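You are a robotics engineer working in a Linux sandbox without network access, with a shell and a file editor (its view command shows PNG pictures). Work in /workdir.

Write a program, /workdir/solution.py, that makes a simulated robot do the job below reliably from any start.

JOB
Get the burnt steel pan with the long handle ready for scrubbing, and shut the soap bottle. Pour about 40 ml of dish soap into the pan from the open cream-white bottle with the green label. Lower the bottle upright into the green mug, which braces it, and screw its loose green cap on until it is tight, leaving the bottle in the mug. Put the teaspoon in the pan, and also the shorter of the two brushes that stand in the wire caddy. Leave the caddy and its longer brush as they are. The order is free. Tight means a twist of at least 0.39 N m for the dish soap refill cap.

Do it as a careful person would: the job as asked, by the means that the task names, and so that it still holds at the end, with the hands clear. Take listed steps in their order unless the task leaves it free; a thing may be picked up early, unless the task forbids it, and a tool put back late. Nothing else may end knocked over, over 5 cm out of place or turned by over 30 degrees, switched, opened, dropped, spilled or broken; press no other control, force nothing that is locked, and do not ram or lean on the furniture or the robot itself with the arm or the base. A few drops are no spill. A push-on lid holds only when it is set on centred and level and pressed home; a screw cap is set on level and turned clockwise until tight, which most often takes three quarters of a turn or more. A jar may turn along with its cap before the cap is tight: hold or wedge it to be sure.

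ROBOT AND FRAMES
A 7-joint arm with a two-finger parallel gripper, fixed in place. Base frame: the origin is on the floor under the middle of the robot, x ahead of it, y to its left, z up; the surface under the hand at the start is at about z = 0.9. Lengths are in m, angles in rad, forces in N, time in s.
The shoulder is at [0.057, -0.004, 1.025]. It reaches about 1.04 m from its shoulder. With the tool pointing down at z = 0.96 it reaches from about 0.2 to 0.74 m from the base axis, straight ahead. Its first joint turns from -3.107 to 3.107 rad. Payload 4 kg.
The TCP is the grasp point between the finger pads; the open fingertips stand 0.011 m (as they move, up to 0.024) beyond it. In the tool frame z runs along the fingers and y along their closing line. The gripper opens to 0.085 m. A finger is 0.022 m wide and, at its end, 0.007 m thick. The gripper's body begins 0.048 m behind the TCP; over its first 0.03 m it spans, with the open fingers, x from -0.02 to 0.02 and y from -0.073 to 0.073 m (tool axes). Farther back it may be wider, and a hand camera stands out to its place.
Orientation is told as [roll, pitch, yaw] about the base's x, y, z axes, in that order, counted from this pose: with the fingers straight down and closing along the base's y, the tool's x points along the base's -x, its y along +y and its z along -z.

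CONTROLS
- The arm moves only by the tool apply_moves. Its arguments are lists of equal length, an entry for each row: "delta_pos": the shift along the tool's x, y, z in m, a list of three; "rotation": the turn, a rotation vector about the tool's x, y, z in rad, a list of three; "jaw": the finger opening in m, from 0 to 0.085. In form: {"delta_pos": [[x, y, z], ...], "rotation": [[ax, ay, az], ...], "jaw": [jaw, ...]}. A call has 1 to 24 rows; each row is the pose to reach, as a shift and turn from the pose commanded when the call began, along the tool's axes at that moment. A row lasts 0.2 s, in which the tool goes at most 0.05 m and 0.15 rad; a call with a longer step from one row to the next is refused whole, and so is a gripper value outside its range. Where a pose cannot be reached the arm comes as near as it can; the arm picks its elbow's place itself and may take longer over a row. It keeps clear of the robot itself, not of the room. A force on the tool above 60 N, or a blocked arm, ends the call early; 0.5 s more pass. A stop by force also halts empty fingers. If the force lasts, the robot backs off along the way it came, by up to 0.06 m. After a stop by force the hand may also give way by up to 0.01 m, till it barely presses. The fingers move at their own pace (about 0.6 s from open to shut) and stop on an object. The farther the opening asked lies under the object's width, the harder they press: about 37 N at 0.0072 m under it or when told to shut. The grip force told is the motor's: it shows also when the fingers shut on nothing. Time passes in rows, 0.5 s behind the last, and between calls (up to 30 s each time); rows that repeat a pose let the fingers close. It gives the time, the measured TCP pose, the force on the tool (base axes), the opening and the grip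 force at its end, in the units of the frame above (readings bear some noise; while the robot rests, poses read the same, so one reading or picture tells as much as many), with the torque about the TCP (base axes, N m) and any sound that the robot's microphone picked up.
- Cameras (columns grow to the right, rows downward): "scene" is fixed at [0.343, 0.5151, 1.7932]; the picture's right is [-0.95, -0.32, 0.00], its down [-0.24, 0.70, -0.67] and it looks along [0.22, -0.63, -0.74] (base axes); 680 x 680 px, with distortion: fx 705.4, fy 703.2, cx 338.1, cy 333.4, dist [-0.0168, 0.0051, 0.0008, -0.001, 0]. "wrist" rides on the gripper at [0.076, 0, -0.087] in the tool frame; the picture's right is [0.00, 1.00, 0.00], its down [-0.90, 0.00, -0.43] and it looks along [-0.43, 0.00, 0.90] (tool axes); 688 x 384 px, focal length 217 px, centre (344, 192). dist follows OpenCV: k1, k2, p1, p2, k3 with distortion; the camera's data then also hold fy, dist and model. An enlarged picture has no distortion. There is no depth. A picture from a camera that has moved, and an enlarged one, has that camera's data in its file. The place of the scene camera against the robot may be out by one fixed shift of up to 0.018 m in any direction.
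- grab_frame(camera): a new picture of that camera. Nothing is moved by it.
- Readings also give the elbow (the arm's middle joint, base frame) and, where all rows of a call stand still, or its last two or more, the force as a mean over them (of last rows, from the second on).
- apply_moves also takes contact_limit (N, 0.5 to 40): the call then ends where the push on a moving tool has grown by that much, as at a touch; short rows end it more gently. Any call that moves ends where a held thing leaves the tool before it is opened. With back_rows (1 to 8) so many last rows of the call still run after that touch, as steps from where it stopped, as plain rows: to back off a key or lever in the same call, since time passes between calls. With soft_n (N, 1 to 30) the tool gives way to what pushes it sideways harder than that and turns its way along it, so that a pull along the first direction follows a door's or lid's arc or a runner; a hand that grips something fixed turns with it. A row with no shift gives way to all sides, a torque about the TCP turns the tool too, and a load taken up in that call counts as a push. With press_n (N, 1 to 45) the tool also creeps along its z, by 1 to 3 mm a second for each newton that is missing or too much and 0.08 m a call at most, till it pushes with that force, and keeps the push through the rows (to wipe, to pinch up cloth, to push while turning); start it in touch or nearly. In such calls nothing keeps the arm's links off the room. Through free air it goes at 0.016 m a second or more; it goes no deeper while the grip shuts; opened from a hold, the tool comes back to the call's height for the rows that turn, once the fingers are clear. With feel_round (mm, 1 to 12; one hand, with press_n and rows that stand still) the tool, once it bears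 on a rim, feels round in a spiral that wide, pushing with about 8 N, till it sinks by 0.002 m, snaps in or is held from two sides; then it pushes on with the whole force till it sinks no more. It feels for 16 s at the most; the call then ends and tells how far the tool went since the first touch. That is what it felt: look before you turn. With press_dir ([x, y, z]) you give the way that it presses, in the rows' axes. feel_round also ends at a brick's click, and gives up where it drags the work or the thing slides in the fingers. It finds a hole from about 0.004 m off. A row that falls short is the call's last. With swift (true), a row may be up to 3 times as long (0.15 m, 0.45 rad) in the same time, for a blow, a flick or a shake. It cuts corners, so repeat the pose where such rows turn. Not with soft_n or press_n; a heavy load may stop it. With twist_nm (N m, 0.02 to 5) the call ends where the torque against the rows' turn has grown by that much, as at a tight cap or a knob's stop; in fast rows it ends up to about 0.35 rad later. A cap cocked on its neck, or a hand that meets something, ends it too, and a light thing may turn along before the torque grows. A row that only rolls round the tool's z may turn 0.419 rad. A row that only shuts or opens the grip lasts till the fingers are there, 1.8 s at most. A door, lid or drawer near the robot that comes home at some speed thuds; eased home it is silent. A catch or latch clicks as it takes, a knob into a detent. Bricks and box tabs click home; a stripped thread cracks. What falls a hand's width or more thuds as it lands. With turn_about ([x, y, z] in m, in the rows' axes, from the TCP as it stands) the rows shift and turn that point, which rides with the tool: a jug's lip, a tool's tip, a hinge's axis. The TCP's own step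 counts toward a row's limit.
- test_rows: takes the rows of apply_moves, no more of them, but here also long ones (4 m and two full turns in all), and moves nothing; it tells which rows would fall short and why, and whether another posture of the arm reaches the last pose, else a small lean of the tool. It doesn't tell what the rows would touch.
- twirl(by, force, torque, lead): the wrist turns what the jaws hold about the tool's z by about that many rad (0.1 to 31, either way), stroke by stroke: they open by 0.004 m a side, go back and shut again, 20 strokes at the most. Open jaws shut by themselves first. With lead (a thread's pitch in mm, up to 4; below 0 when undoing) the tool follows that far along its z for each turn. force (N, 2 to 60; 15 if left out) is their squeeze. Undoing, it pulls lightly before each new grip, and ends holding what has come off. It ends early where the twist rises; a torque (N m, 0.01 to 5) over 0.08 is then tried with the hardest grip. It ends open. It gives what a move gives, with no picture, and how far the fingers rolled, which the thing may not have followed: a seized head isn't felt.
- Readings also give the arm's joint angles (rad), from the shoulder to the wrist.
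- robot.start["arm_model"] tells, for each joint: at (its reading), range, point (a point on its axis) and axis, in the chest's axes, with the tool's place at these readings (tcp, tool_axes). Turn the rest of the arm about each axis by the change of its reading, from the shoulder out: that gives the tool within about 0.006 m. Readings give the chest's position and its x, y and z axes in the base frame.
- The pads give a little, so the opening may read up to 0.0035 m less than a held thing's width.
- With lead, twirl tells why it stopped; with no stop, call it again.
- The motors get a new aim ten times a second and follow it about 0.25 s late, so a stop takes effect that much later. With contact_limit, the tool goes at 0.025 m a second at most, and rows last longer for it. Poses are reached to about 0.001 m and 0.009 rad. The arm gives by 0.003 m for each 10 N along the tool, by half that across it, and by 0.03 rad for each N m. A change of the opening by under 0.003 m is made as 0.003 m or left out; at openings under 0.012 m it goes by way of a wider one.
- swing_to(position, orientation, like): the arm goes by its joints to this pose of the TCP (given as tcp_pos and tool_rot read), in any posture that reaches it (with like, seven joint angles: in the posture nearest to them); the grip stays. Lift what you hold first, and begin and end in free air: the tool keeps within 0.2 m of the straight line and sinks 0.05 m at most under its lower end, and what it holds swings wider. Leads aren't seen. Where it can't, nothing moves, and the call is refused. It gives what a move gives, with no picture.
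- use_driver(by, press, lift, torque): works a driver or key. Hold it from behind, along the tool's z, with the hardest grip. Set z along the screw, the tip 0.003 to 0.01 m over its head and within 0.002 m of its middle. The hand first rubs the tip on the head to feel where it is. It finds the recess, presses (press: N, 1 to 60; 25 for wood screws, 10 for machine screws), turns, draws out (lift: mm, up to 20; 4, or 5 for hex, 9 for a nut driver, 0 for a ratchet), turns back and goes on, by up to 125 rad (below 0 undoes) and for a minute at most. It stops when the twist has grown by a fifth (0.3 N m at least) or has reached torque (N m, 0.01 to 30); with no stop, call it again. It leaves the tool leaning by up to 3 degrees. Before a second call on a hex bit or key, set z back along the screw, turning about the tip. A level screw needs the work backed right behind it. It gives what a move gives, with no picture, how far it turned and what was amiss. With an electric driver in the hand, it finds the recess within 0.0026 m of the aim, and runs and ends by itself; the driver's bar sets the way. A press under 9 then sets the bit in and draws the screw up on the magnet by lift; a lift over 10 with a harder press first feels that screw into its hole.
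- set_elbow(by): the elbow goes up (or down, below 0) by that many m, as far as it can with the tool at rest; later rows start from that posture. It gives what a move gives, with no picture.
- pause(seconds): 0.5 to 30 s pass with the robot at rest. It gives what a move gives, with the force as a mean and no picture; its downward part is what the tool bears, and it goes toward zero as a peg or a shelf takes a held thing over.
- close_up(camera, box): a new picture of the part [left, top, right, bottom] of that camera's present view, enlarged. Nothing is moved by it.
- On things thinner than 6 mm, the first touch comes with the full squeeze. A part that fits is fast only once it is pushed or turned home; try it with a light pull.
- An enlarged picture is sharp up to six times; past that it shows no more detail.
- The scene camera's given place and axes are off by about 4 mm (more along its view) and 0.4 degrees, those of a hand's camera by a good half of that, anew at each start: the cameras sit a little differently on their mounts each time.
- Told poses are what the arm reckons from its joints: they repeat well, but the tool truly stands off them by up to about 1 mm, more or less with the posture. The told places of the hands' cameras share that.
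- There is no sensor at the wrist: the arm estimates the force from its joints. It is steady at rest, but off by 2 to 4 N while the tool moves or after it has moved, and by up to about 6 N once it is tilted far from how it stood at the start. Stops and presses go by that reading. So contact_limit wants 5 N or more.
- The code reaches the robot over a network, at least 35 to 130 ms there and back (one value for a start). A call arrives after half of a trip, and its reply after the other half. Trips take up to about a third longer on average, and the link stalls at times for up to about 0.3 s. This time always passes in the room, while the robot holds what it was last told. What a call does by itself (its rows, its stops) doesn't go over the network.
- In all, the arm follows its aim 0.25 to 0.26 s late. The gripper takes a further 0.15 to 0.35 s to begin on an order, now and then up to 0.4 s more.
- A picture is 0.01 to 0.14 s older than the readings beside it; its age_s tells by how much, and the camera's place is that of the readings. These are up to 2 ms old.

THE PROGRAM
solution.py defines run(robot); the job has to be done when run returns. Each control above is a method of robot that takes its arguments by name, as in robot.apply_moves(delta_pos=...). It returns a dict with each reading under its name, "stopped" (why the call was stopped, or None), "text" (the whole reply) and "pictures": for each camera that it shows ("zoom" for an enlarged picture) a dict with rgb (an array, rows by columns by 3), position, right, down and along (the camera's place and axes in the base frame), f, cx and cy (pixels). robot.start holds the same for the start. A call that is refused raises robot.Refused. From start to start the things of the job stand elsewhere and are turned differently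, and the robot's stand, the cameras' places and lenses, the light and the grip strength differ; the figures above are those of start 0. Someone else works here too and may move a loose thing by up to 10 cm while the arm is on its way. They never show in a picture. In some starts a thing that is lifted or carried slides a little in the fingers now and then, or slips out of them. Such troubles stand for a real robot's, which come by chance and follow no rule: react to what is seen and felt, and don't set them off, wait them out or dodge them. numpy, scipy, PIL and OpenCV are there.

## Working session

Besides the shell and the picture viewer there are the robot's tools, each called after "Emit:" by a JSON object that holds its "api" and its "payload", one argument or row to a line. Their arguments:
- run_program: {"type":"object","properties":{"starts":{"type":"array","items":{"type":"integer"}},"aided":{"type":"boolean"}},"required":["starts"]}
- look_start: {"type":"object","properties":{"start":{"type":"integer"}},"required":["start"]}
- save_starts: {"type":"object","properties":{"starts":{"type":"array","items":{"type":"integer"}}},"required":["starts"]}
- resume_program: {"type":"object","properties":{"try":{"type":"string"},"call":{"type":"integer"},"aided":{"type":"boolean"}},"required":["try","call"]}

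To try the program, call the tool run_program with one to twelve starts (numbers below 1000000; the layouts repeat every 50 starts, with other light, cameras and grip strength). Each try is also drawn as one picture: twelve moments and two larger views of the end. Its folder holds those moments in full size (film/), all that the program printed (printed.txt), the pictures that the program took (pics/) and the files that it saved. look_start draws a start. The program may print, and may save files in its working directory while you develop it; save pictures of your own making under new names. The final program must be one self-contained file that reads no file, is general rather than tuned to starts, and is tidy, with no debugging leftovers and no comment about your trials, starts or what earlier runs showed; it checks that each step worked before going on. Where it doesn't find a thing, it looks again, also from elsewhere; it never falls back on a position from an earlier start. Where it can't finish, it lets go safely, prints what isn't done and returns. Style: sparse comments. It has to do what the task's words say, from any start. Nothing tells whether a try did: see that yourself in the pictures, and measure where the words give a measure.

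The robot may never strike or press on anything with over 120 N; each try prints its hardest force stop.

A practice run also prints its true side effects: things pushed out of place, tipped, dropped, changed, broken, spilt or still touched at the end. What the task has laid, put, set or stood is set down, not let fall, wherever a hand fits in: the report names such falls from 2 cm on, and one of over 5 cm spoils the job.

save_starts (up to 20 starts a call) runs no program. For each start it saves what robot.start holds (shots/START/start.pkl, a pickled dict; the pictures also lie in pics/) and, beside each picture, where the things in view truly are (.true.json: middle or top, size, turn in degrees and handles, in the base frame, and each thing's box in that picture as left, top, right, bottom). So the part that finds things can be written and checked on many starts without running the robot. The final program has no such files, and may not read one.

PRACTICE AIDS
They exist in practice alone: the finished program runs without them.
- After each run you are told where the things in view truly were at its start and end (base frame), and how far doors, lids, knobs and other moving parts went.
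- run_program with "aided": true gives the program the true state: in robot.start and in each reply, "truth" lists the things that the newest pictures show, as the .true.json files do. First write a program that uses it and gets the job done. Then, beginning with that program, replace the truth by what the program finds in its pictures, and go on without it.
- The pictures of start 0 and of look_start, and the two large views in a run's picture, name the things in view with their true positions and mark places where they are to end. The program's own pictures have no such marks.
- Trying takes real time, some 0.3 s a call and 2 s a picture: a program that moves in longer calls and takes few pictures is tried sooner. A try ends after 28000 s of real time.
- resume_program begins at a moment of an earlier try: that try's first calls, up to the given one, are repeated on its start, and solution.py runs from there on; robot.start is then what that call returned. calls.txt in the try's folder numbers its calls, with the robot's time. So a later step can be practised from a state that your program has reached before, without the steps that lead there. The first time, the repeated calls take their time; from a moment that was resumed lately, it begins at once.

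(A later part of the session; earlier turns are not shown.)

```bash
cd /workdir/dev; cat src/d_fit.py
```

```text
def light(lightness, over_red, over_blue):
    return np.exp(lightness) / average(np.exp(lightness), 0.3)[..., None]


def dark(*colour):
    return -light(*colour)


def mouth_outline(mouth, axis=UP):
    return [circle(mouth, NECK_R, light, axis), circle(mouth, NECK_R - BOTTLE_WALL, dark, axis)]


def mouth_score(view, places, axis=UP):
    """How much a thin light ring like the bottle's mouth stands out round each place."""
    middle = NECK_R - BOTTLE_WALL / 2
    inner, rim, outer = (view.sample(places[:, None] + circle(0, middle + gap, None, axis, count=32)[0],
                                     0.0003 * view.scale(places.mean(0)))[0] for gap in (-0.0016, 0, 0.0016))
    return average(0.6 * np.tanh((rim - inner) / 0.15) + 0.4 * np.tanh((rim - outer) / 0.15), 0.6)


def near_mouth(view, mouth, axis, half):
    """The bottle's mouth as seen from a few centimetres away, or None."""
    sight = turn_between(UP, unit(mouth - view.position))
    mouth, score = peak(lambda places: mouth_score(view, places, axis),
                        mouth + lattice([half] * 3, [0.0007, 0.0007, 0.0015]) @ sight.T)
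    if score < 0.4:
        return None
    return fit_outline([view], lambda x, _: mouth_outline(x, axis), mouth, [0.002] * 3, (0.001, 0.0006, 0.0004))[0]


def fit_bottle(view, foot, _):
    mouth, score = peak(lambda places: mouth_score(view, places), patch(foot + BOTTLE_H * UP, 0.028, 0.0007))
    log("score", round(score, 2))
    if score < 0.45:
        return None
    xy = fit_outline([view], lambda x, _: mouth_outline(np.r_[x, mouth[2]]), mouth[:2], [0.002] * 2, (0.001, 0.0005))[0]
    return np.r_[xy, foot[2]], None


def mug_rim_score(view, places):
    """How much a thin green ring stands out round each place."""
    blur = 0.0006 * view.scale(places.mean(0))
    inner, rim, outer = (view.sample(places[:, None] + MUG_H * UP + (MUG_R + gap) * ring(32), blur)[1]
                         for gap in (-0.006, -0.0015, 0.003))
    return average(ramp(rim - inner, 0.015, 0.07) * (0.5 + 0.5 * ramp(rim - outer, 0.015, 0.07)))


def fit_mug(view, place, facing):
    place, score = peak(lambda places: mug_rim_score(view, places), patch(place, 0.03, 0.0012))
    log("score", round(score, 2))
    if score < 0.5:
        return None
    handles = np.nan_to_num(average(mug_green(*view.sample(place + 0.07 * UP + 0.058 * ring(72)[:, None] + disc(0.007)))))
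    xy = fit_outline([view], lambda x, _: [circle(above(x, MUG_H), x[2], lambda *colour: colour[1])],
                     [*place[:2], MUG_R], [0.003] * 3, (0.003, 0.0015))[0]
    return above(xy), azimuth_of(handles ** 4 @ ring(72)) if handles.max() > 0.3 else facing


def pan_rim_score(view, places):
    """How well the burnt floor, its edge and the rim all show round each place."""
    blur, gap = 0.0008 * view.scale(places.mean(0)).clip(0, 4000), max(0.0025, 1.5 / view.scale(places.mean(0)))
    rim = [view.sample(places[:, None] + PAN_H * UP + (PAN_R + side * gap) * ring(40), blur)[0] for side in (-1, 0, 1)]
    floor, wall = (view.sample(places[:, None] + PAN_FLOOR * UP + (PAN_FLOOR_R + side * gap) * ring(40), blur)[0]
                   for side in (-1, 1))
    edges = average(ramp(np.ptp(rim, axis=0), 0.05, 0.35), 0.25) + np.nan_to_num(average(ramp(wall - floor, 0.05, 0.35), 0.25))
    return pan_score(view, places) * edges / 2


def fit_pan(view, place, facing):
    for half, step in ((0.036, 0.003), (0.004, 0.0005)):
        place, score = peak(lambda places: pan_rim_score(view, places), patch(place, half, step))
    log("score", round(score, 2))
    if score < 0.4:
        return None
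    azimuths = np.radians(np.arange(0.0, 360.0, 2.0))
    handles = np.nan_to_num(handle_score(view, place, azimuths))
    return place, azimuth_of((handles > 0.8 * handles.max()) @ heading(azimuths)) if handles.max() > 0.45 else facing


def cap_blob(view, centre):
    """The middle of the green shape near the centre, its least half width, and the direction of that."""
    across = turn_between(UP, unit(view.position - centre))[:, :2]
    tint = green(*view.sample(centre + lattice([0.036] * 2, [0.0005] * 2).reshape(145, 145, 2) @ across.T, 1.0))
    ground, full = np.percentile(np.nan_to_num(tint), [30, 95])
    labels, _ = ndimage.label(ndimage.binary_opening(tint > ground + max(0.3 * (full - ground), 0.05), iterations=2))
    if not labels.any():
        return centre, 0.0, UP
    shape = cv2.moments(cv2.convexHull(np.argwhere(labels == np.bincount(labels[labels > 0]).argmax()).astype(np.int32)))
    spreads, axes = np.linalg.eigh(np.array([[shape["mu20"], shape["mu11"]], [shape["mu11"], shape["mu02"]]]) / shape["m00"])
    middle = 0.0005 * np.array([shape["m10"], shape["m01"]]) / shape["m00"] - 0.036
    return centre + across @ middle, 0.001 * np.sqrt(spreads[0]), across @ axes[:, 0]


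def fit_cap(view, place, facing):
    """The loose cap. It has a facing, that of its axis, only where it lies on its side."""
    raised = (0.0 if facing is None else CAP_R - CAP_H / 2) * UP
    place, score = peak(lambda places: cap_score(view, places + raised), patch(place, 0.03, 0.003))
    middle, narrow, way = cap_blob(view, place + raised + CAP_H / 2 * UP)
    log("score", round(score, 2), round(narrow, 4))
    if score < 0.35 or not 0.007 < narrow < 0.023:
        return None
    sight = unit(view.position - middle)
    if sight[2] > 0.93 and view.position[2] > COUNTER + 0.26:
        facing = None if narrow > 0.88 * CAP_R else azimuth_of(way)
    height = COUNTER + (CAP_H / 2 if facing is None else CAP_R)
    return above(middle + sight * (height - middle[2]) / sight[2]), facing


def cap_outline(view, foot, seen_at):
    """An upright cap's outline: its lower edge on the side that faces the camera, its upper edge on the other."""
    points, outward, measure = circle(foot, CAP_R - 0.0003, lambda _, over_red, over_blue: over_red + over_blue)
    away = outward @ (view.position - seen_at) < CAP_R
    return [(points + np.outer(away, CAP_H * UP), outward, measure)]


def cap_hollowness(view, face, axis):
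    """How much a rim stands out from the middle of one of the cap's faces."""
    def contrast(places):
        inner, rim = (view.sample(places[:, None] + circle(0, radius, None, axis, count=32)[0], 1.5) for radius in (0.0135, 0.0167))
        return average(ramp(np.abs(rim[0] - inner[0]), 0.05, 0.25) * ramp(green(*rim), 0.08, 0.16))

    return peak(contrast, face + patch(0, 0.001, 0.0005) @ turn_between(UP, axis).T)[1]


def fit_spoon(view, place, facing):
    for half, step, turns in ((0.03, 0.002, np.arange(0.0, 360.0, 6.0)), (0.005, 0.001, np.arange(-6.0, 6.1, 1.5))):
        scores, facings = spoon_scores([view], place, half, step, (facing or 0.0) + np.radians(turns))
        place, facing = patch(place, half, step)[scores.argmax()], facings[scores.argmax()]
    log("score", round(scores.max(), 2))
    return (place, facing) if scores.max() > 0.35 else None


def fit_brush(view, place, _):
    """The brush where it lies on the counter: its middle and the azimuth of its head."""
    ways = ring(120)

    def score(rows):
        way = ways[rows[:, 3].astype(int)][:, None]
        handle = rows[:, None, :3] + np.linspace(-0.07, 0.015, 7)[:, None] * (way + 0.08 * UP) + 0.014 * UP
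        return wood_score(view, handle, way) * tuft_score(view, rows[:, :3] + 0.054 * way[:, 0] + 0.02 * UP)

    middles = patch(place, 0.064, 0.004)
    rows = np.c_[np.repeat(middles, 40, 0), np.tile(np.arange(0, 120, 3), len(middles))]
    best, _ = peak(score, rows)
    best, top = peak(score, (best + lattice([0.006, 0.006, 0, 2], [0.001, 0.001, 1, 1])))
    log("score", round(top, 2))
    return (best[:3], azimuth_of(ways[int(best[3])])) if top > 0.2 else None


def fit_stem(views, head):
    """The upright handle under the short brush's head: a point at the height of the grip, and its axis."""
    heights = np.linspace(-0.016, 0.012, 8)[:, None]
    grip, score = peak(lambda places: agreed(wood_score, views, places[:, None] + heights * UP, UP),
                       patch(above(head, BRUSH_GRIP_H), 0.028, 0.001))
    log("stem", round(score, 2))
    if score < 0.25:
        return None

    def sides(x, view):
        axis = np.r_[x[2:], 1.0]
        line = np.r_[x[:2], grip[2]] + heights * axis
        return [(line + BRUSH_R * out, out, lambda *colour: colour[0]) for out in np.multiply.outer([-1, 1], flanks(view, line, axis))]

    x = fit_outline(views, sides, [*grip[:2], 0, 0], [0.003, 0.003, 0.1, 0.1], (0.003, 0.0015))[0]
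    return np.r_[x[:2], grip[2]], unit([*x[2:], 1.0])


FITS = {"bottle": fit_bottle, "mug": fit_mug, "pan": fit_pan, "cap": fit_cap, "spoon": fit_spoon, "brush": fit_brush}


def soap_level(view, mouth, axis):
    """The height of the soap in the bottle, from its edge on the far wall as seen through the mouth; or None."""
    heights = np.arange(SHOULDER_H, 0.015, -0.0002)
    foot = mouth - BOTTLE_H * axis
    wall = circle(foot, BOTTLE_R - BOTTLE_WALL, None, axis, azimuth_of(mouth - view.position) + np.array([-0.5, 0.5]), 70)[0]
    P = wall - np.outer(wall[:, 2] - foot[2], axis / axis[2]) + heights[:, None, None] * axis
    colour = view.sample(P, 0.5)
    for window in (mouth, mouth - (BOTTLE_H - NECK_H + 0.003) * axis):
        rays = P - view.position
        passing = view.position + rays * ((window - view.position) @ axis / (rays @ axis))[..., None]
        colour[:, np.linalg.norm(passing - window, axis=-1) > NECK_R - BOTTLE_WALL - 0.0004] = np.nan
    lightness, over_red, over_blue = average(colour, 0.3)
    seen = np.flatnonzero(np.isfinite(lightness))
    if len(seen) < 100:
        return None
    red, blueness = (lightness - 0.75 * over_red + 0.25 * over_blue)[seen], (over_red - over_blue)[seen]
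    blueness = ndimage.gaussian_filter1d(blueness, 8, mode="nearest")
    soapy = np.flatnonzero(blueness > np.minimum.accumulate(blueness) + 0.1)
    if len(soapy) < 15:
        return None
    fall = -10 * ndimage.gaussian_filter1d(red, 4, order=1, mode="nearest")
    fall[np.abs(np.arange(len(seen)) - soapy[0] + 20) > 45] = 0
    edges = signal.find_peaks(fall, height=max(0.06, 0.2 * fall.max()))[0]
    return float(heights[seen[edges[0]]]) if len(edges) else None


def millilitres(level):
    return 1e6 * np.pi * (BOTTLE_R - BOTTLE_WALL) ** 2 * (level - 0.002)


def capacity(angles):
    """How many millilitres the bottle keeps at these tilts."""
    heights = np.arange(0.0025, BOTTLE_H, 0.001)
    radii = np.interp(heights, [SHOULDER_H, NECK_H], [BOTTLE_R, NECK_R]) - BOTTLE_WALL
    depth = np.clip(((BOTTLE_H - heights) / np.tan(angles)[..., None] - radii[-1]) / radii, -1, 1)
    return 1e3 * np.sum(radii ** 2 * (np.arccos(-depth) + depth * np.sqrt(1 - depth ** 2)), axis=-1)


def brim_angle(volume):
    """The tilt at which so many millilitres reach the lip."""
    angles = np.linspace(1.8, 0.6, 121)
    return float(np.interp(volume, capacity(angles), angles))


def outflow(excess, seconds):
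    return excess - (excess ** -2.0 + 2 * RUNNINESS * seconds) ** -0.5
```

```bash
cd /workdir/dev; cat src/e_eyes.py
```

```text
# For each thing: the height of its top, the camera's distance from that, and half the width of its close-up.
SIGHTS = {"bottle": (BOTTLE_H, 0.16, 0.05), "mug": (MUG_H, 0.23, 0.09), "cap": (CAP_H, 0.31, 0.06),
          "spoon": (0.005, 0.33, 0.11), "brush": (0.02, 0.32, 0.14), "pan": (PAN_H, 0.27, 0.13)}
# Azimuth, reach, facing and tilt of the hand for pictures of the whole counter; the second round looks from elsewhere.
OUTLOOKS = (((-0.2, 0.25, -0.3, 0.55), (0.2, 0.36, -0.1, 0.85), (-0.75, 0.36, -0.3, 0.85), (-0.7, 0.42, -0.7, 0.15),
             (-1.1, 0.25, -1.0, 0.55)),
            ((-1.3, 0.4, -0.9, 0.5), (-0.75, 0.48, -0.4, 0.55), (-0.25, 0.42, -0.2, 0.5), (0.1, 0.3, -0.6, 0.4)))


class Sighting:
    """A point that the hand's camera has measured, kept so that it can be worked out anew for a corrected camera."""

    def __init__(self, view, point):
        self.position, self.axes, self.local = view.told, view.told_axes, view.axes @ (point - view.position)

    def point(self, correction):
        return self.position + (correction[:3] + self.local @ turn(correction[3:])) @ self.axes


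class Eyes:
    def __init__(self, robot, arm, world):
        self.robot, self.arm, self.world = robot, arm, world
        self.grey = {"scene": None, "wrist": None}
        self.correction = {"scene": np.zeros(6), "wrist": np.zeros(6)}
        self.lens = robot.start["pictures"]["wrist"]
        self.rims, self.planes = [], []
        scene = View(robot.start["pictures"]["scene"])
        self.ahead = arm.model.radial(scene.position + scene.axes[2] * (COUNTER - scene.position[2]) / scene.axes[2, 2])
        self.middle = above(arm.model.shoulder + 0.42 * heading(self.ahead - 0.3))

    def view(self, picture, camera, masked=True):
        arm, view = self.arm, View(picture, self.grey[camera], self.correction[camera])
        if camera == "scene":
            view.hide(arm.body(arm.p, arm.R, arm.q) + [0, 0, 0, 0.01])
        elif masked:
            view.hide(placed(arm.load, arm.p, arm.R), [block @ arm.R.T + arm.p for block in hand_blocks(arm.width)])
        return view

    def frame(self, camera):
        return self.view(self.robot.grab_frame(camera=camera)["pictures"][camera], camera)

    def close_up(self, point, half, masked=True):
        right, down, along = EYE_AXES @ (self.arm.R.T @ (point - self.arm.p) - EYE)
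        scale = self.lens["f"] / max(along, 0.02)
        size = np.array(self.lens["rgb"].shape[1::-1])
        half = min(half * scale, size[1] / 2)
        middle = np.clip([self.lens["cx"] + scale * right, self.lens["cy"] + scale * down], half, size - half)
        box = np.r_[middle - half, middle + half].round().astype(int).tolist()
        return self.view(self.robot.close_up(camera="wrist", box=box)["pictures"]["zoom"], "wrist", masked)

    def outlook(self, azimuth, reach, facing, tilt):
        self.arm.travel(above(self.arm.model.shoulder + reach * heading(self.ahead + azimuth), 0.38),
                        tool_axes(self.ahead + facing, tilt))

    def sweep(self, outlooks):
        views = []
        for outlook in outlooks:
            self.outlook(*outlook)
            views.append(self.frame("wrist"))
        return views

    def locate(self, name, views, centre=None, half=0.6, rejected=()):
        """Notes the likeliest place of a thing in wide pictures; False where it is not in them."""
        at = self.world.at
        taken = [(at[other], room) for other, room in (("bottle", 0.045), ("mug", 0.05), ("pan", 0.075))
                 if other in at and other != name and {name, other} != {"bottle", "mug"}]

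        def allowed(places):
            reach = np.hypot(*(places - self.arm.model.shoulder).T[:2])
            gaps = [np.hypot(*(places - place).T[:2]) > room for place, room in taken + [(place, 0.05) for place in rejected]]
            return np.all([reach > 0.12, reach < 0.95, *gaps], axis=0)

        if name != "bottle" and "bottle" in at:
            for view in views:
                view.hide(np.vstack([beads(at["bottle"] + 0.03 * UP, at["bottle"] + SHOULDER_H * UP, BOTTLE_R + 0.002, 6),
                                     [*(at["bottle"] + 0.18 * UP), 0.024]]))
        found = search(name, views, self.middle if centre is None else centre, half, allowed)
        log("locate", name, found)
        if found:
            at[name], self.world.facing[name] = found[0], None if name == "cap" else found[1]
        return bool(found)

    def survey(self):
        """Finds the things and the way that the counter runs."""
        world, views = self.world, []
        names = ["bottle", "mug", "pan", "caddy", "cap", "spoon"]
        for outlooks in OUTLOOKS:
            if names:
                views += self.sweep(outlooks)
                scene = self.frame("scene")
                names = [name for name in names if not self.locate(name, views + [scene] * (name == "mug"))]
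        if {"pan", "caddy"} & set(names):
            raise Trouble(f"the {names[0]} was not found")
        self.grey["wrist"] = np.mean([view.grey for view in views], axis=0)
        ways = heading(edge_direction(views, self.middle) + np.arange(4) * np.pi / 2)
        world.inward = ways[np.argmax(ways @ (world.at["pan"] + world.at["caddy"]))]
        self.spot_caddy()
        self.calibrate()
        self.find("pan")
        self.align_scene(scene)
        world.spots = [world.at[name] for name in ("bottle", "cap", "spoon") if name in world.at]

    def spot_caddy(self):
        """Tells the short brush from the long one in enlarged pictures from two sides."""
        head, views = above(self.world.at["caddy"], BRUSH_HEAD_H), []
        for azimuth in (-0.75, 0.2):
            way = head - self.arm.model.shoulder - 0.36 * heading(self.ahead + azimuth)
            self.outlook(azimuth, 0.36, azimuth_of(way) - self.ahead, 1.1)
            views.append(self.close_up(head, 0.17))
        if not self.locate("caddy", views, head, 0.25):
            raise Trouble("the brushes were not found")
        self.stem(views)

    def stem(self, views):
        """Measures the short brush in the caddy; gives its axis, or None."""
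        head, score = peak(lambda places: agreed(tuft_score, views, places),
                           patch(above(self.world.at["caddy"], BRUSH_HEAD_H), 0.04, 0.004))
        log("tuft", round(score, 2))
        found = fit_stem(views, head) if score > 0.3 else None
        if found:
            self.world.at["caddy"] = above(found[0])
        return found and found[1]

    def calibrate(self):
        """Looks at the mug from three sides, which shows how the hand's camera sits on its mount."""
        for _ in range(3):
            self.find("mug")
            self.rims = []
            for offset, tilt in ((1.57, 0.1), (0, 0.7), (-1.57, 0.1)):
                self.hover("mug", offset, tilt)
                view = self.glance("mug")
                if self.measure("mug", view, 0.015):
                    self.rims.append(Sighting(view, above(self.world.at["mug"], MUG_H)))
            if len(self.rims) == 3:
                self.recalibrate()
                self.world.at["mug"] = above(np.mean([rim.point(self.correction["wrist"]) for rim in self.rims], axis=0))
                return
        raise Trouble("the mug could not be measured")

    def recalibrate(self, *planes):
        """Takes in sightings of points in known planes: (sighting, point of the plane, normal, tolerance)."""
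        self.planes += planes

        def misses(correction):
            rims = np.array([rim.point(correction)[:2] for rim in self.rims])
            return np.r_[(rims - rims.mean(0)).ravel() / 0.0004, correction / [0.002, 0.002, 0.003, 0.003, 0.003, 0.003],
                         [(seen.point(correction) - origin) @ normal / slack for seen, origin, normal, slack in self.planes]]

        self.correction["wrist"] = optimize.least_squares(misses, np.zeros(6), x_scale=0.001, loss="soft_l1", f_scale=2).x
        log("correction", (1000 * self.correction["wrist"]).round(1), misses(self.correction["wrist"]).round(1))

    def align_scene(self, scene):
        """Shifts the fixed camera so that it sees the things where the hand's camera does."""
        def agreement(shifts):
            moves = shifts @ scene.told_axes
            return np.nansum([score(scene, self.world.at[name] - moves) for name, score in
                              (("mug", mug_score), ("cap", cap_score), ("pan", pan_rim_score)) if name in self.world.at], 0)

        self.correction["scene"] = np.r_[peak(agreement, patch(0, 0.03, 0.002))[0], 0, 0, 0]

    def hover(self, name, side=0.0, lean=0.3):
        """Brings the camera over the thing, or as nearly so as the arm reaches."""
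        top, distance, _ = SIGHTS[name]
        target = self.world.at[name] + top * UP
        radial = self.arm.model.radial(target)
        options = []
        for offset, tilt, slant in itertools.product((0, 0.5, -0.5, 1.1, -1.1), (0.3, 0.1, 0.5, 0.7, 0.9), (0, 0.3, 0.55)):
            if 0 <= tilt - slant <= max(lean, 0.5):
                azimuth = radial + side + offset
                R, eye = tool_axes(azimuth, tilt), target + distance * (UP - np.tan(slant) * heading(azimuth))
                options.append((0.1 * abs(offset) + 0.2 * abs(tilt - slant - lean) + 0.5 * slant, [(eye - R @ EYE, R)], None))
        self.arm.travel(*self.arm.choose(options, enough=0.02, nimble=False)[0][0])

    def glance(self, name):
        top, _, half = SIGHTS[name]
        return self.close_up(self.world.at[name] + top * UP, half)

    def measure(self, name, view, slack):
        """Notes where a close picture shows the thing; True where that is within the slack of where it was."""
        world = self.world
        before = world.at[name]
        found = FITS[name](view, above(before, MUG_FLOOR * (name == "bottle" and world.braced())), world.facing.get(name))
        log("measure", name, found)
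        if found:
            world.at[name], world.facing[name] = found
        return bool(found) and apart(before, found[0]) < slack

    def check(self, name, slack):
        return self.measure(name, self.glance(name), slack)

    def confirm(self, name):
        """Measures the thing from above; False where it is not there."""
        for _ in range(3):
            before = self.world.at[name]
            try:
                self.hover(name)
            except Trouble:
                return False
            if self.check(name, 0.02):
                return True
            if self.world.at[name] is before:
                break
        return False

    def find(self, name):
        """Looks for the thing where it was, then round about, then over the whole counter."""
        at, rejected, views = self.world.at, [], []
        if name in at:
            if self.confirm(name):
                return
            self.arm.wait(2.0)
            if self.locate(name, [self.frame("wrist")], at[name], 0.15) and self.confirm(name):
                return
        for outlooks in OUTLOOKS:
            views += self.sweep(outlooks)
            for _ in range(3):
                if not self.locate(name, views, rejected=rejected):
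                    break
                if self.confirm(name):
                    return
                rejected.append(at[name])
        raise Trouble(f"the {name} was not found")

    def in_sight(self, points, p, R):
        """The share of the points that the hand's camera would see from a pose."""
        eye, spheres = p + R @ EYE, self.arm.body(p, R)
        right, down, along = EYE_AXES @ R.T @ (points - eye).T
        reach = 0.95 * along / self.lens["f"]
        framed = (np.abs(right) < reach * self.lens["cx"]) & (np.abs(down) < reach * self.lens["cy"])
        return np.mean(framed & ~blocked(eye, unit(points - eye), spheres))

    def moved(self, name):
        """Whether the cameras show, past the hand and its load, that the pan or the mug now stands elsewhere."""
        place = self.world.at[name]
        views = [self.close_up(place + SIGHTS[name][0] * UP, 0.18), self.frame("scene")]
        places = patch(place, 0.111, 0.003)
        scores = agreed(pan_rim_score if name == "pan" else mug_score, views, places)
        here = scores[np.linalg.norm(places - place, axis=1) < 0.01].max()
        log("moved", name, round(here, 2), round(scores.max(), 2), (places[scores.argmax()] - place).round(3))
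        if scores.max() < max(0.3, here + 0.15):
            return False
        self.world.at[name] = places[scores.argmax()]
        return True

    def held_mouth(self, guess):
        """The mouth of the bottle in the tool's axes, and the picture of it."""
        p, R = self.arm.p, self.arm.R
        for half in (0.006, 0.018):
            view = self.close_up(p + R @ guess, NECK_R + half, masked=False)
            mouth = near_mouth(view, p + R @ guess, UP, half)
            if mouth is not None:
                return R.T @ (mouth - p), view
        raise Trouble("the bottle is not seen in the hand")

    def gripped_mouth(self):
        """As held_mouth for the standing bottle, whose known height and centring also correct the camera."""
        p, R = self.arm.p, self.arm.R
        mouth = self.world.at["bottle"] + BOTTLE_H * UP
        seen, view = self.held_mouth(R.T @ (mouth - p))
        sighting = Sighting(view, p + R @ seen)
        if not self.planes:
            self.recalibrate((sighting, mouth, UP, 0.0007), (sighting, p, R[:, 1], 0.0005))
        view.correct(self.correction["wrist"])
        return R.T @ (sighting.point(self.correction["wrist"]) - p), view

    def bottle_in_mug(self):
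        """Whether the mug's green wall shows round the lower half of the bottle."""
        foot = self.world.at["bottle"]
        shares = []
        for view in (self.close_up(foot + 0.1 * UP, 0.12), self.frame("scene")):
            near = heading(azimuth_of(view.position - foot) + np.linspace(-0.6, 0.6, 7))
            wall = above(foot) + (MUG_R - 0.002) * near[:, None] + np.linspace(0.02, 0.07, 6)[:, None] * UP
            shares.append(average(mug_green(*view.sample(wall.reshape(-1, 3)))))
        log("in mug", np.round(shares, 2))
        return np.nan_to_num(shares).max() > 0.4

    def held_cap(self, under, view):
        """The middle of the held cap's opening in the tool's axes, found by shifting it at its height."""
        p, R = self.arm.p, self.arm.R
        foot, way = p + R @ under, unit(np.cross(R[:, 1], UP))
        shift, share = fit_outline([view], lambda x, _: cap_outline(view, foot + x[0] * way + x[1] * R[:, 1], foot),
                                   [0, 0], [0.01, 0.002], (0.008, 0.004, 0.002, 0.001))
        log("held cap", (1000 * shift).round(2), round(share, 2))
        if share < 0.25:
            raise Trouble("the cap does not sit level in the hand")
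        return under + shift[0] * R.T @ way

    def cap_on_bottle(self):
        """Measures the bottle by the cap on it; False where none is there."""
        foot = self.world.at["bottle"] + (CAPPED_H - CAP_H) * UP
        view = self.close_up(foot + CAP_H * UP, 0.045)
        foot, score = peak(lambda places: cap_score(view, places), patch(foot, 0.012, 0.002))
        xy, share = fit_outline([view], lambda x, _: cap_outline(view, np.r_[x, foot[2]], foot), foot[:2], [0.01] * 2,
                                (0.008, 0.004, 0.0015))
        log("capped", round(score, 2), round(share, 2), xy.round(4))
        if score < 0.35 or share < 0.5:
            return False
        self.world.at["bottle"] = above(xy, MUG_FLOOR)
        return True

    def pan_floor(self):
        """The floor of the pan as seen from above."""
        self.find("pan")
        return counter_map(self.glance("pan"), above(self.world.at["pan"], PAN_FLOOR), 0.06, 0.001)

    def newly_in_pan(self, before):
        """Whether something now lies on the pan's floor that the earlier picture of it does not show."""
        inside = np.linalg.norm(patch(0, 0.06, 0.001), axis=1).reshape(121, 121) < 0.057
        old, new = (ndimage.gaussian_filter(floor[0], 1.0) for floor in (before, self.pan_floor()))
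        new = new - middle_value((new - old)[inside])
        change = np.maximum(new - ndimage.maximum_filter(old, 5), ndimage.minimum_filter(old, 5) - new)
        log("in pan", np.sum(inside & (change > 0.12)))
        return np.sum(inside & (change > 0.12)) > 60
```

```bash
cd /workdir/dev; cat src/f_plan.py src/g_job.py
```

```text
class Hold:
    """Where the mouth of the held bottle is and how its axis runs, in the tool's axes."""

    SQUARE = tool_axes(0.0, BOTTLE_TILT).T @ UP

    def __init__(self, seen, axis):
        self.seen, self.mouth, self.axis = seen, seen * [1, 0, 1], unit(axis * [1, 0, 1])
        self.foot = self.mouth - BOTTLE_H * self.axis

    def slid(self, seen):
        """The hold after the bottle has sunk and swung about its centre of weight."""
        shift = seen - self.seen
        return Hold(seen, 0.11 * self.axis + shift - (shift @ self.axis) * self.axis)

    def spheres(self):
        edge = self.foot + 0.006 * self.axis + (BOTTLE_R - 0.006) * ring(8) @ turn_between(UP, self.axis).T
        return np.vstack([beads(self.foot + BOTTLE_R * self.axis, self.foot + SHOULDER_H * self.axis, BOTTLE_R, 6),
                          beads(self.mouth - 0.035 * self.axis, self.mouth - 0.01 * self.axis, 0.018, 2),
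                          np.c_[edge, np.full(8, 0.007)]])

    def upright(self, foot, azimuth):
        R = tool_axes(azimuth, BOTTLE_TILT) @ turn_between(self.axis, self.SQUARE)
        return foot - R @ self.foot, R

    def tipped(self, spot, azimuth, side, angle):
        """The bottle rolled to one side, with its lip as near to the spot as the pan's rim lets it come."""
        level = self.upright(spot, azimuth)[1]
        R = turn(-side * angle * heading(azimuth)) @ level
        body = min(BOTTLE_H * np.cos(angle), (0.075 + 0.0185 * np.cos(angle)) / np.tan(angle + 1e-6))
        height = max(spot[2] - COUNTER, PAN_H + 0.02 + 0.0185 * np.sin(angle) + body + 0.03 * np.cos(angle))
        lip = self.mouth + side * NECK_R * level.T @ heading(azimuth + np.pi / 2)
        return above(spot, height) - R @ lip, R


class Planner:
    """Picks the poses of each grasp and placement for things where they were last seen."""

    def __init__(self, arm, world):
        self.arm, self.world, self.radial = arm, world, arm.model.radial

    def bottle_grasp(self):
        foot = self.world.at["bottle"]
        grasp = foot + BOTTLE_GRIP_H * UP
        options = []
        for offset in np.arange(-2.0, 2.01, 0.2):
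            azimuth = self.radial(foot) + offset
            R = tool_axes(azimuth, BOTTLE_TILT)
            ready = grasp - 0.08 * heading(azimuth) + 0.02 * UP
            q = self.arm.model.solve(ready, R)
            if q is not None:
                options.append((0.1 * abs(abs(offset) - 0.7) + 0.6 * (q[5] < 0),
                                [(ready, R), (grasp, R), (above(grasp, BOTTLE_GRIP_H + CARRY_H), R)], None))
        braced = apart(foot, self.world.at["mug"]) < MUG_R
        return self.arm.choose(options, skip=("bottle", "mug") if braced else ("bottle",), jaw=OPEN)[0][:2]

    def carries(self, hold, goal, azimuth):
        """Ways to carry the upright bottle to above the goal, turning sooner or later on the way."""
        start, facing = self.arm.p + self.arm.R @ hold.foot, azimuth_of(self.arm.R[:, 2])
        first, last = wrap(facing - self.radial(start)), wrap(azimuth - self.radial(goal))
        for gone, turned in ((0.5, 0.5), (0.15, 0.65), (0.9, 0.15)):
            half = above(start + gone * (goal - start), CARRY_H)
            yield [hold.upright(half, self.radial(half) + first + turned * (last - first)),
                   hold.upright(above(goal, CARRY_H), azimuth)]

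    def pour(self, hold, steepest):
        """The way to the pan, and the lip's spot, the azimuth and the side to pour with."""
        pan = self.world.at["pan"]
        now = wrap(azimuth_of(self.arm.R[:, 2]) - self.radial(self.arm.p))
        options = []
        for offset, side, shy in itertools.product(np.arange(-1.2, 1.21, 0.2), (-1, 1), (0.0, 0.5, 1.0)):
            azimuth = self.radial(pan) + offset
            spot = (above(pan, 0.155 + 0.045 * shy) - 0.02 * shy * heading(azimuth)
                    - side * (0.012 + 0.014 * shy) * heading(azimuth + np.pi / 2))
            roll = [hold.tipped(spot, azimuth, side, angle) for angle in np.linspace(0, steepest, 13)]
            if self.arm.room(roll[::-4], ("bottle",))[0] > 0.003:
                options += [(0.05 * abs(offset - now) + 0.01 * k + 0.25 * shy, way + roll, (spot, azimuth, side))
                            for k, way in enumerate(self.carries(hold, spot, azimuth))]
        poses, label = self.arm.choose(options, skip=("bottle",), onward=True, enough=0.022)
        return poses[:2], label

    def stand(self, hold, place):
        """The way to above the place where the bottle is to stand, and the azimuth there."""
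        options = []
        for offset in np.arange(-2.1, 2.11, 0.3):
            azimuth = self.radial(place) + offset
            p, R = hold.upright(place, azimuth)
            down = [(p, R), (p - 0.07 * heading(azimuth) + 0.035 * UP, R)]
            options += [(0.1 * abs(abs(offset) - 1.3) + 0.01 * k, way + down, azimuth)
                        for k, way in enumerate(self.carries(hold, place, azimuth))]
        poses, azimuth = self.arm.choose(options, skip=("bottle", "mug", "counter", "cap", "spoon"), onward=True)
        return poses[:2], azimuth

    def cap_grasp(self):
        cap = self.world.at["cap"]
        options = []
        for offset in np.arange(-2.4, 2.41, 0.3):
            for tilt in (0.0, 0.2, -0.2, 0.4, -0.4, 0.6):
                R = tool_axes(self.radial(cap) + offset, tilt)
                grasp = cap + (0.0105 + 0.005 * abs(tilt)) * UP - (0.0165 - 0.008 * abs(tilt)) * R[:, 2]
                options.append((0.03 * abs(offset) + 0.8 * abs(tilt), [(grasp - 0.06 * R[:, 2], R), (grasp, R)], None))
        return self.arm.choose(options, skip=("cap", "counter"), jaw=CAP_JAW, enough=0.02)[0]

    def over_neck(self, level, point, jaw):
        """The tool's axes from which a point of the tool can be turned clockwise on the bottle's mouth."""
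        mouth = self.world.at["bottle"] + BOTTLE_H * UP
        options = []
        for offset in np.arange(-3.0, 3.01, 0.3):
            start = self.radial(mouth) + offset - azimuth_of(level[:, 0])
            turns = [turn(UP * (start - angle)) @ level for angle in np.linspace(0, STROKE, 6)]
            poses = [(mouth + 0.055 * UP - turns[0] @ point, turns[0])] + [(mouth - R @ point, R) for R in turns]
            options.append((0.1 * abs(offset - STROKE / 2), poses, turns[0]))
        return self.arm.choose(options, skip=("bottle",), jaw=jaw)[1]

    def rod_grasp(self, name, point, way, jaw):
        """Across a rod that lies on the counter, by preference with the camera on the side that way points to."""
        options = []
        for flip in (0.0, np.pi):
            for tilt in (0.0, 0.2, -0.2, 0.4):
                for lean in (0.0, 0.2, -0.2):
                    R = turn(lean * heading(way)) @ tool_axes(way + flip, tilt)
                    lift = 0.0015 + 0.011 * abs(np.sin(tilt)) + (0.007 + jaw / 2) * abs(np.sin(lean))
                    grasp = above(point, lift) + 0.01 * heading(way + flip) - fingertip(0.0) * R[:, 2]
                    options.append((0.08 * flip + 0.8 * abs(tilt) + 0.2 * (tilt < 0) + 3.0 * abs(lean),
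                                    [(grasp - 0.07 * R[:, 2], R), (grasp, R)], None))
        return self.arm.choose(options, skip=(name, "counter"), jaw=jaw, enough=0.02)[0]

    def lay(self, end, along, slope, aside, jaw):
        """Poses that stand a held rod's end on the pan's floor, with the rod sloping up toward the far rim."""
        pan = self.world.at["pan"]
        options = []
        for offset in np.arange(-0.9, 0.91, 0.15):
            azimuth = self.radial(pan) + offset
            for steeper, share in ((0.0, 1.0), (0.1, 1.0), (0.0, 0.5), (0.2, 1.0), (0.2, 0.3)):
                R = tool_axes(azimuth, slope + steeper) @ turn_between(along, np.array([1.0, 0.0, 0.0]))
                spot = above(pan, PAN_FLOOR) - np.sqrt(0.047 ** 2 - (share * aside) ** 2) * heading(azimuth)
                p = spot + share * aside * heading(azimuth + np.pi / 2) - R @ end
                options.append((0.15 * abs(offset) + 2.0 * steeper + 0.6 * (1 - share), [(p + 0.09 * UP, R), (p, R)], None))
        return self.arm.choose(options, skip=("counter",), jaw=jaw, enough=0.015)[0]


class Job:
    def __init__(self, robot):
        self.world = World()
        self.arm = Arm(robot, self.world)
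        self.eyes = Eyes(robot, self.arm, self.world)
        self.plan = Planner(self.arm, self.world)
        self.held = self.source = self.hold = self.full = None
        self.poured, self.eagerness = 0.0, 6.0

    def close_in(self, name, ready, grasp, stages):
        """Goes from the ready pose to the grasp, as long as the thing is seen to stay where it was."""
        arm, world = self.arm, self.world
        planned = world.at[name]
        for share in np.arange(1, stages + 1) / stages:
            if not self.eyes.check(name, 0.007):
                return False
            p = ready[0] + share * (grasp[0] - ready[0]) + (world.at[name] - planned) * [1, 1, 0]
            if arm.feel(p, grasp[1], limit=12.0, step=0.005):
                return False
        arm.settle(p, grasp[1])
        return self.eyes.check(name, 0.007)

    def take(self, name, plan, jaw, width, stages=1):
        arm = self.arm
        for _ in range(4):
            arm.grip(OPEN)
            self.eyes.find(name)
            ready, grasp = plan()
            arm.grip(jaw)
            arm.travel(*ready)
            if self.close_in(name, ready, grasp, stages):
                arm.grip(0.0)
                if abs(arm.width - width) < 0.004:
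                    self.held, self.source = name, self.world.at[name]
                    return
                arm.grip(jaw)
            arm.go(*ready, step=0.02)
        raise Trouble(f"the {name} could not be gripped")

    def lift(self, poses, step=0.015):
        width = self.arm.width
        if not self.arm.trace(poses, step=step) or self.arm.width < width - 0.004:
            raise Trouble(f"the {self.held} did not come up with the hand")
        self.world.at.pop(self.held, None)

    def release(self, jaw):
        self.arm.grip(jaw)
        self.held = self.arm.load = None

    def take_bottle(self):
        """Grips the standing bottle and reads how much has been poured from it."""
        self.take("bottle", self.plan.bottle_grasp, OPEN, 2 * BOTTLE_R, stages=3)
        seen, view = self.eyes.held_mouth((BOTTLE_H - BOTTLE_GRIP_H) * Hold.SQUARE)
        self.hold = Hold(seen, self.arm.R.T @ UP)
        self.arm.load = self.hold.spheres()
        volume = self.gauge(seen, view)
        if volume is None:
            raise Trouble("the soap in the bottle is not seen")
        self.full = self.full or volume
        self.poured = self.full - volume
        say("standing", round(volume, 1), round(self.poured, 1))

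    def gauge(self, seen, view):
        level = soap_level(view, self.arm.p + self.arm.R @ seen, self.arm.R @ self.hold.axis)
        return level and millilitres(level)

    def regard_bottle(self):
        """Whether the bottle has kept its place in the fingers, and the millilitres in it."""
        seen, view = self.eyes.held_mouth(self.hold.seen)
        steady = np.linalg.norm(seen - self.hold.seen) < 0.002
        log("held", (1000 * (seen - self.hold.seen)).round(1))
        if not steady:
            self.hold = self.hold.slid(seen)
            self.arm.load = self.hold.spheres()
        return steady, self.gauge(seen, view)

    def carry(self, poses, name, radius):
        """Carries the bottle along the poses; False where a last look on the way shows that the goal has moved."""
        arm, world = self.arm, self.world
        path = through([(arm.p, arm.R)] + poses, 0.025, 0.09)
        planned = world.at[name]
        rim = planned + SIGHTS[name][0] * UP + radius * ring(16)
        shares = np.array([self.eyes.in_sight(rim, *pose) for pose in path])
        last = np.flatnonzero(shares >= min(0.7, shares.max()))[-1]
        arm.move(path[:last + 1])
        if self.eyes.moved(name):
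            return False
        arm.move(path[last:])
        return True

    def tip(self, stance, wanted):
        """Holds the bottle over its brim for as long as the wanted millilitres need; gives the excess and the time."""
        arm, volume = self.arm, self.full - self.poured
        excess = optimize.brentq(lambda x: outflow(x, 3.9) - wanted, 1, 300)
        angle = brim_angle(volume - excess + self.eagerness)
        arm.move([self.hold.tipped(*stance, brim_angle(volume) - short) for short in (0.15, 0.06, 0.0)])
        arm.go(*self.hold.tipped(*stance, angle))
        excess = volume - capacity(np.arccos((arm.R @ self.hold.axis)[2]))
        seconds = 0.9 + 0.2 * np.arange(20)
        count = int(np.abs(outflow(excess + self.eagerness, seconds) - wanted).argmin())
        arm.rows([(arm.p, arm.R)] * count + [self.hold.tipped(*stance, angle - 0.1 * k) for k in range(1, 6)])
        self.poured += outflow(excess + self.eagerness, seconds[count])
        arm.move([self.hold.tipped(*stance, a) for a in np.linspace(angle - 0.5, 0, 11)])
        arm.wait(1.0)
        return excess, seconds[count]

    def lacking(self):
        rest = DOSE + FILM - self.poured
        return rest if rest > 3.5 else 0.0

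    def pour(self):
        """Pours dose by dose; False where the reading is in doubt or the bottle needs a new grip."""
        first = self.hold
        for _ in range(7):
            if not self.lacking():
                return True
            poured = self.poured
            brim = brim_angle(self.full - poured)
            way, stance = self.plan.pour(self.hold, brim + 0.12)
            self.arm.move(way, step=0.025, swivel=0.09)
            before = self.regard_bottle()[1]
            if np.linalg.norm(self.hold.seen - first.seen) > 0.015:
                break
            if not self.carry([self.hold.tipped(*stance, a) for a in np.linspace(0, brim - 0.25, 15)], "pan", PAN_R):
                self.arm.move([way[-1]], step=0.025, swivel=0.09)
                continue
            excess, seconds = self.tip(stance, min(self.lacking(), 34.0))
            steady, after = self.regard_bottle()
            say("dose", stance[2], round(excess), round(seconds, 1), round(self.poured - poured), before and round(before, 1), after and round(after, 1), steady)
            if not (steady and before and after):
                break
            self.poured = poured + before - after
            self.eagerness = optimize.brentq(lambda x: outflow(x, seconds) - max(before - after, 2.0), 1, 500) - excess
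        return False

    def lower_bottle(self, place, azimuth):
        """Lowers the bottle till it stands, trying round about where it meets the mug's rim, and lets go."""
        arm = self.arm
        for ahead, aside in ((0, 0), (1, 0), (-1, 0), (0, 1), (0, -1), (2, 0), (-2, 0)):
            self.regard_bottle()
            spot = place + 0.004 * turn(azimuth * UP) @ [ahead, aside, 0]
            over = self.hold.upright(above(spot, MUG_H + 0.01), azimuth)
            arm.settle(*over)
            arm.feel(*self.hold.upright(above(spot, -0.004), azimuth), limit=7.0, step=0.005)
            log("foot", (arm.p + arm.R @ self.hold.foot).round(4), arm.stopped)
            if (arm.p + arm.R @ self.hold.foot)[2] < COUNTER + 0.03:
                return self.leave_bottle(np.r_[spot[:2], place[2]])
            arm.go(*over, step=0.01)
        raise Trouble("the bottle does not go down")

    def leave_bottle(self, foot):
        arm = self.arm
        self.release(OPEN)
        self.world.at["bottle"] = foot
        arm.go(arm.p - 0.07 * heading(azimuth_of(arm.R[:, 2])) + 0.035 * UP, step=0.02)

    def stand_in_mug(self):
        for _ in range(3):
            place = above(self.world.at["mug"], MUG_FLOOR)
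            way, azimuth = self.plan.stand(self.hold, place)
            if self.carry(way, "mug", MUG_R):
                return self.lower_bottle(place, azimuth)
        raise Trouble("the mug does not stay in its place")

    def soap(self):
        for _ in range(6):
            self.eyes.find("pan")
            self.take_bottle()
            sure = True
            if self.lacking() or apart(self.source, self.world.at["mug"]) > 0.01:
                self.lift([(above(self.arm.p, BOTTLE_GRIP_H + CARRY_H), self.arm.R)])
                sure = self.pour()
                self.stand_in_mug()
            else:
                self.leave_bottle(self.source)
            if not self.eyes.bottle_in_mug():
                self.eyes.find("mug")
            elif sure:
                return
        raise Trouble("the dose could not be measured out")

    def spin(self, centre, angle, pace, **options):
        """Turns the hand clockwise about an upright axis."""
        arm = self.arm
        count = int(np.ceil(angle / pace))
        turns = [turn(-UP * angle * k / count) for k in range(1, count + 1)]
        arm.rows([(centre + T @ (arm.p - centre), T @ arm.R) for T in turns], **options)

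    def set_cap(self):
        arm, world = self.arm, self.world
        self.eyes.find("bottle")
        self.take("cap", self.plan.cap_grasp, CAP_JAW, 2 * CAP_R)
        level, under = arm.R, arm.R.T @ (world.at["cap"] - arm.p) * [1, 0, 1]
        under = self.eyes.held_cap(under)
        self.lift([(arm.p - 0.05 * arm.R[:, 2], arm.R)])
        arm.load = np.array([[*(under + level.T @ UP * CAP_H / 2), CAP_R + 0.002]])
        R = self.plan.over_neck(level, under, CAP_JAW)
        for _ in range(4):
            arm.travel(world.at["bottle"] + (BOTTLE_H + 0.055) * UP - R @ under, R)
            if not self.eyes.check("bottle", 0.007):
                continue
            mouth = world.at["bottle"] + BOTTLE_H * UP
            arm.move([(mouth + 0.012 * UP - R @ under, R)], step=0.02)
            under = self.eyes.held_cap(under)
            arm.settle(mouth + 0.005 * UP - R @ under, R)
            arm.feel(mouth - 0.018 * UP - R @ under, R, step=0.002)
            say("cap on", (1000 * (arm.p + arm.R @ under - mouth)).round(1), bool(arm.stopped))
            if (arm.p + arm.R @ under - mouth)[2] < -0.005:
                break
            arm.go(arm.p + 0.05 * UP, step=0.02)
        else:
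            raise Trouble("the cap does not go on the neck")
        self.spin(mouth, STROKE, 0.2, press_n=15, press_dir=(-arm.R.T @ UP).tolist())
        self.release(CAP_JAW)
        arm.go(arm.p + 0.045 * UP)

    def tighten(self):
        """Turns the cap under the fingertips, whose push also keeps the bottle from turning in the mug."""
        arm, world = self.arm, self.world
        R = self.plan.over_neck(tool_axes(0.0), np.array([0.0, 0.0, 0.03]), CAP_JAW)
        for _ in range(5):
            arm.travel(world.at["bottle"] + (BOTTLE_H + 0.076) * UP, R)
            if not self.eyes.cap_on_bottle():
                raise Trouble("the cap is not on the bottle")
            top = world.at["bottle"] + (BOTTLE_H + 0.006) * UP
            arm.grip(0.024)
            arm.settle(top + 0.031 * UP, R)
            arm.feel(top + 0.015 * UP, R, step=0.002)
            arm.rows([(arm.p, arm.R)] * 8, press_n=45)
            twists, heights, tight = [], [], False
            while len(twists) < 20 and not tight:
                self.spin(top, STROKE / 20, 0.05, press_n=45)
                twists.append(arm.torque[2])
                heights.append(arm.p[2])
                log("twist", arm.torque[2], arm.force.round(1), (arm.p - top).round(4))
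                tight = len(twists) > 3 and min(twists[-4:]) > 0.33
            arm.go(arm.p + 0.045 * UP, step=0.01) or arm.go(top + 0.07 * UP)
            if tight:
                say("twists", np.round(twists[-7:], 2))
                return
        raise Trouble("the cap does not get tight")

    def lay(self, end, along, slope, aside, jaw):
        arm = self.arm
        for _ in range(3):
            (over, R), (p, _) = self.plan.lay(end, along, slope, aside, jaw)
            arm.travel(over, R)
            if not self.eyes.moved("pan"):
                break
        arm.move([(p + 0.025 * UP, R)], step=0.02)
        arm.feel(p - 0.003 * UP, R, limit=5.0)
        log("laid", (arm.p - p).round(4), arm.stopped, arm.width)
        self.release(jaw)
        arm.go(arm.p - 0.09 * arm.R[:, 2], step=0.015)
        arm.grip(OPEN)
        self.eyes.find("pan")

    def spoon(self):
        arm, world = self.arm, self.world

        def grasp():
            return self.plan.rod_grasp("spoon", world.at["spoon"], world.facing["spoon"] + np.pi, SPOON_JAW)

        self.take("spoon", grasp, SPOON_JAW, 0.007)
        middle, along = arm.R.T @ (above(self.source, 0.005) - arm.p), arm.R.T @ heading(world.facing["spoon"])
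        along = unit(along * [1, 0, 1]) * np.sign(along[0])
        end = middle * [1, 0, 1] - SPOON_L / 2 * along
        self.lift([(arm.p + 0.05 * UP, arm.R)])
        arm.load = beads(end + 0.01 * along, end + 0.10 * along, 0.008, 8)
        self.lay(end, along, 0.6, -0.022, 0.022)

    def brush(self):
        arm, world = self.arm, self.world
        facing = azimuth_of(world.inward)
        for offset, back, height, tilt in ((0.5, 0.2, 0.25, 1.35), (0.0, 0.17, 0.18, 1.5)):
            R = tool_axes(facing + offset, tilt)
            arm.travel(above(world.at["caddy"], height) - back * heading(facing + offset) - R @ EYE, R)
            self.eyes.measure("caddy", self.eyes.close_up(above(world.at["caddy"], 0.15), 0.1))
        handle = above(world.at["caddy"], BRUSH_GRIP_H)
        axis = unit(turn(facing * UP) @ [-0.03, 0.078, 1.0])
        R = tool_axes(facing, 1.5, -0.075)
        p = handle - 0.007 * R[:, 2]
        arm.grip(BRUSH_JAW)
        arm.move([(p - 0.07 * R[:, 2], R)])
        self.eyes.measure("caddy", self.eyes.close_up(handle, 0.05))
        arm.feel(p, R, limit=10.0, step=0.005)
        arm.settle(p, R)
        arm.grip(0.024)
        arm.grip(0.0)
        self.held = "brush"
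        self.lift([(p + 0.03 * axis, R), (p + 0.066 * axis - 0.006 * world.inward, turn(-0.06 * heading(facing + np.pi / 2)) @ R)], step=0.005)
        self.eyes.frame("wrist")
        arm.move([(arm.p - 0.12 * world.inward + 0.04 * UP, arm.R)], step=0.02)
        along = R.T @ axis
        end = np.array([0, 0, 0.007 + BRUSH_R * 0.8]) - BRUSH_FOOT * along
        arm.load = np.vstack([beads([0, 0, 0.007] - 0.07 * along, [0, 0, 0.007] + 0.02 * along, BRUSH_R, 8), [[0.055, 0, 0, 0.026]]])
        self.lay(end, along, 0.5, 0.01, 0.035)

    def let_go(self):
        arm = self.arm
        if self.held and arm.width < 0.003:
            self.world.at[self.held] = above(arm.p)
            self.release(OPEN)
        self.eyes.frame("wrist")
        self.eyes.frame("scene")


def run(robot):
    job = Job(robot)
    for step in (job.eyes.survey, job.eyes.calibrate, job.soap, job.set_cap, job.tighten, job.spoon, job.brush):
        for _ in range(2):
            try:
                step()
                break
            except Trouble as trouble:
                say("TROUBLE", step.__name__, trouble, job.arm.stopped)
                job.let_go()
                if job.held:
                    return
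```

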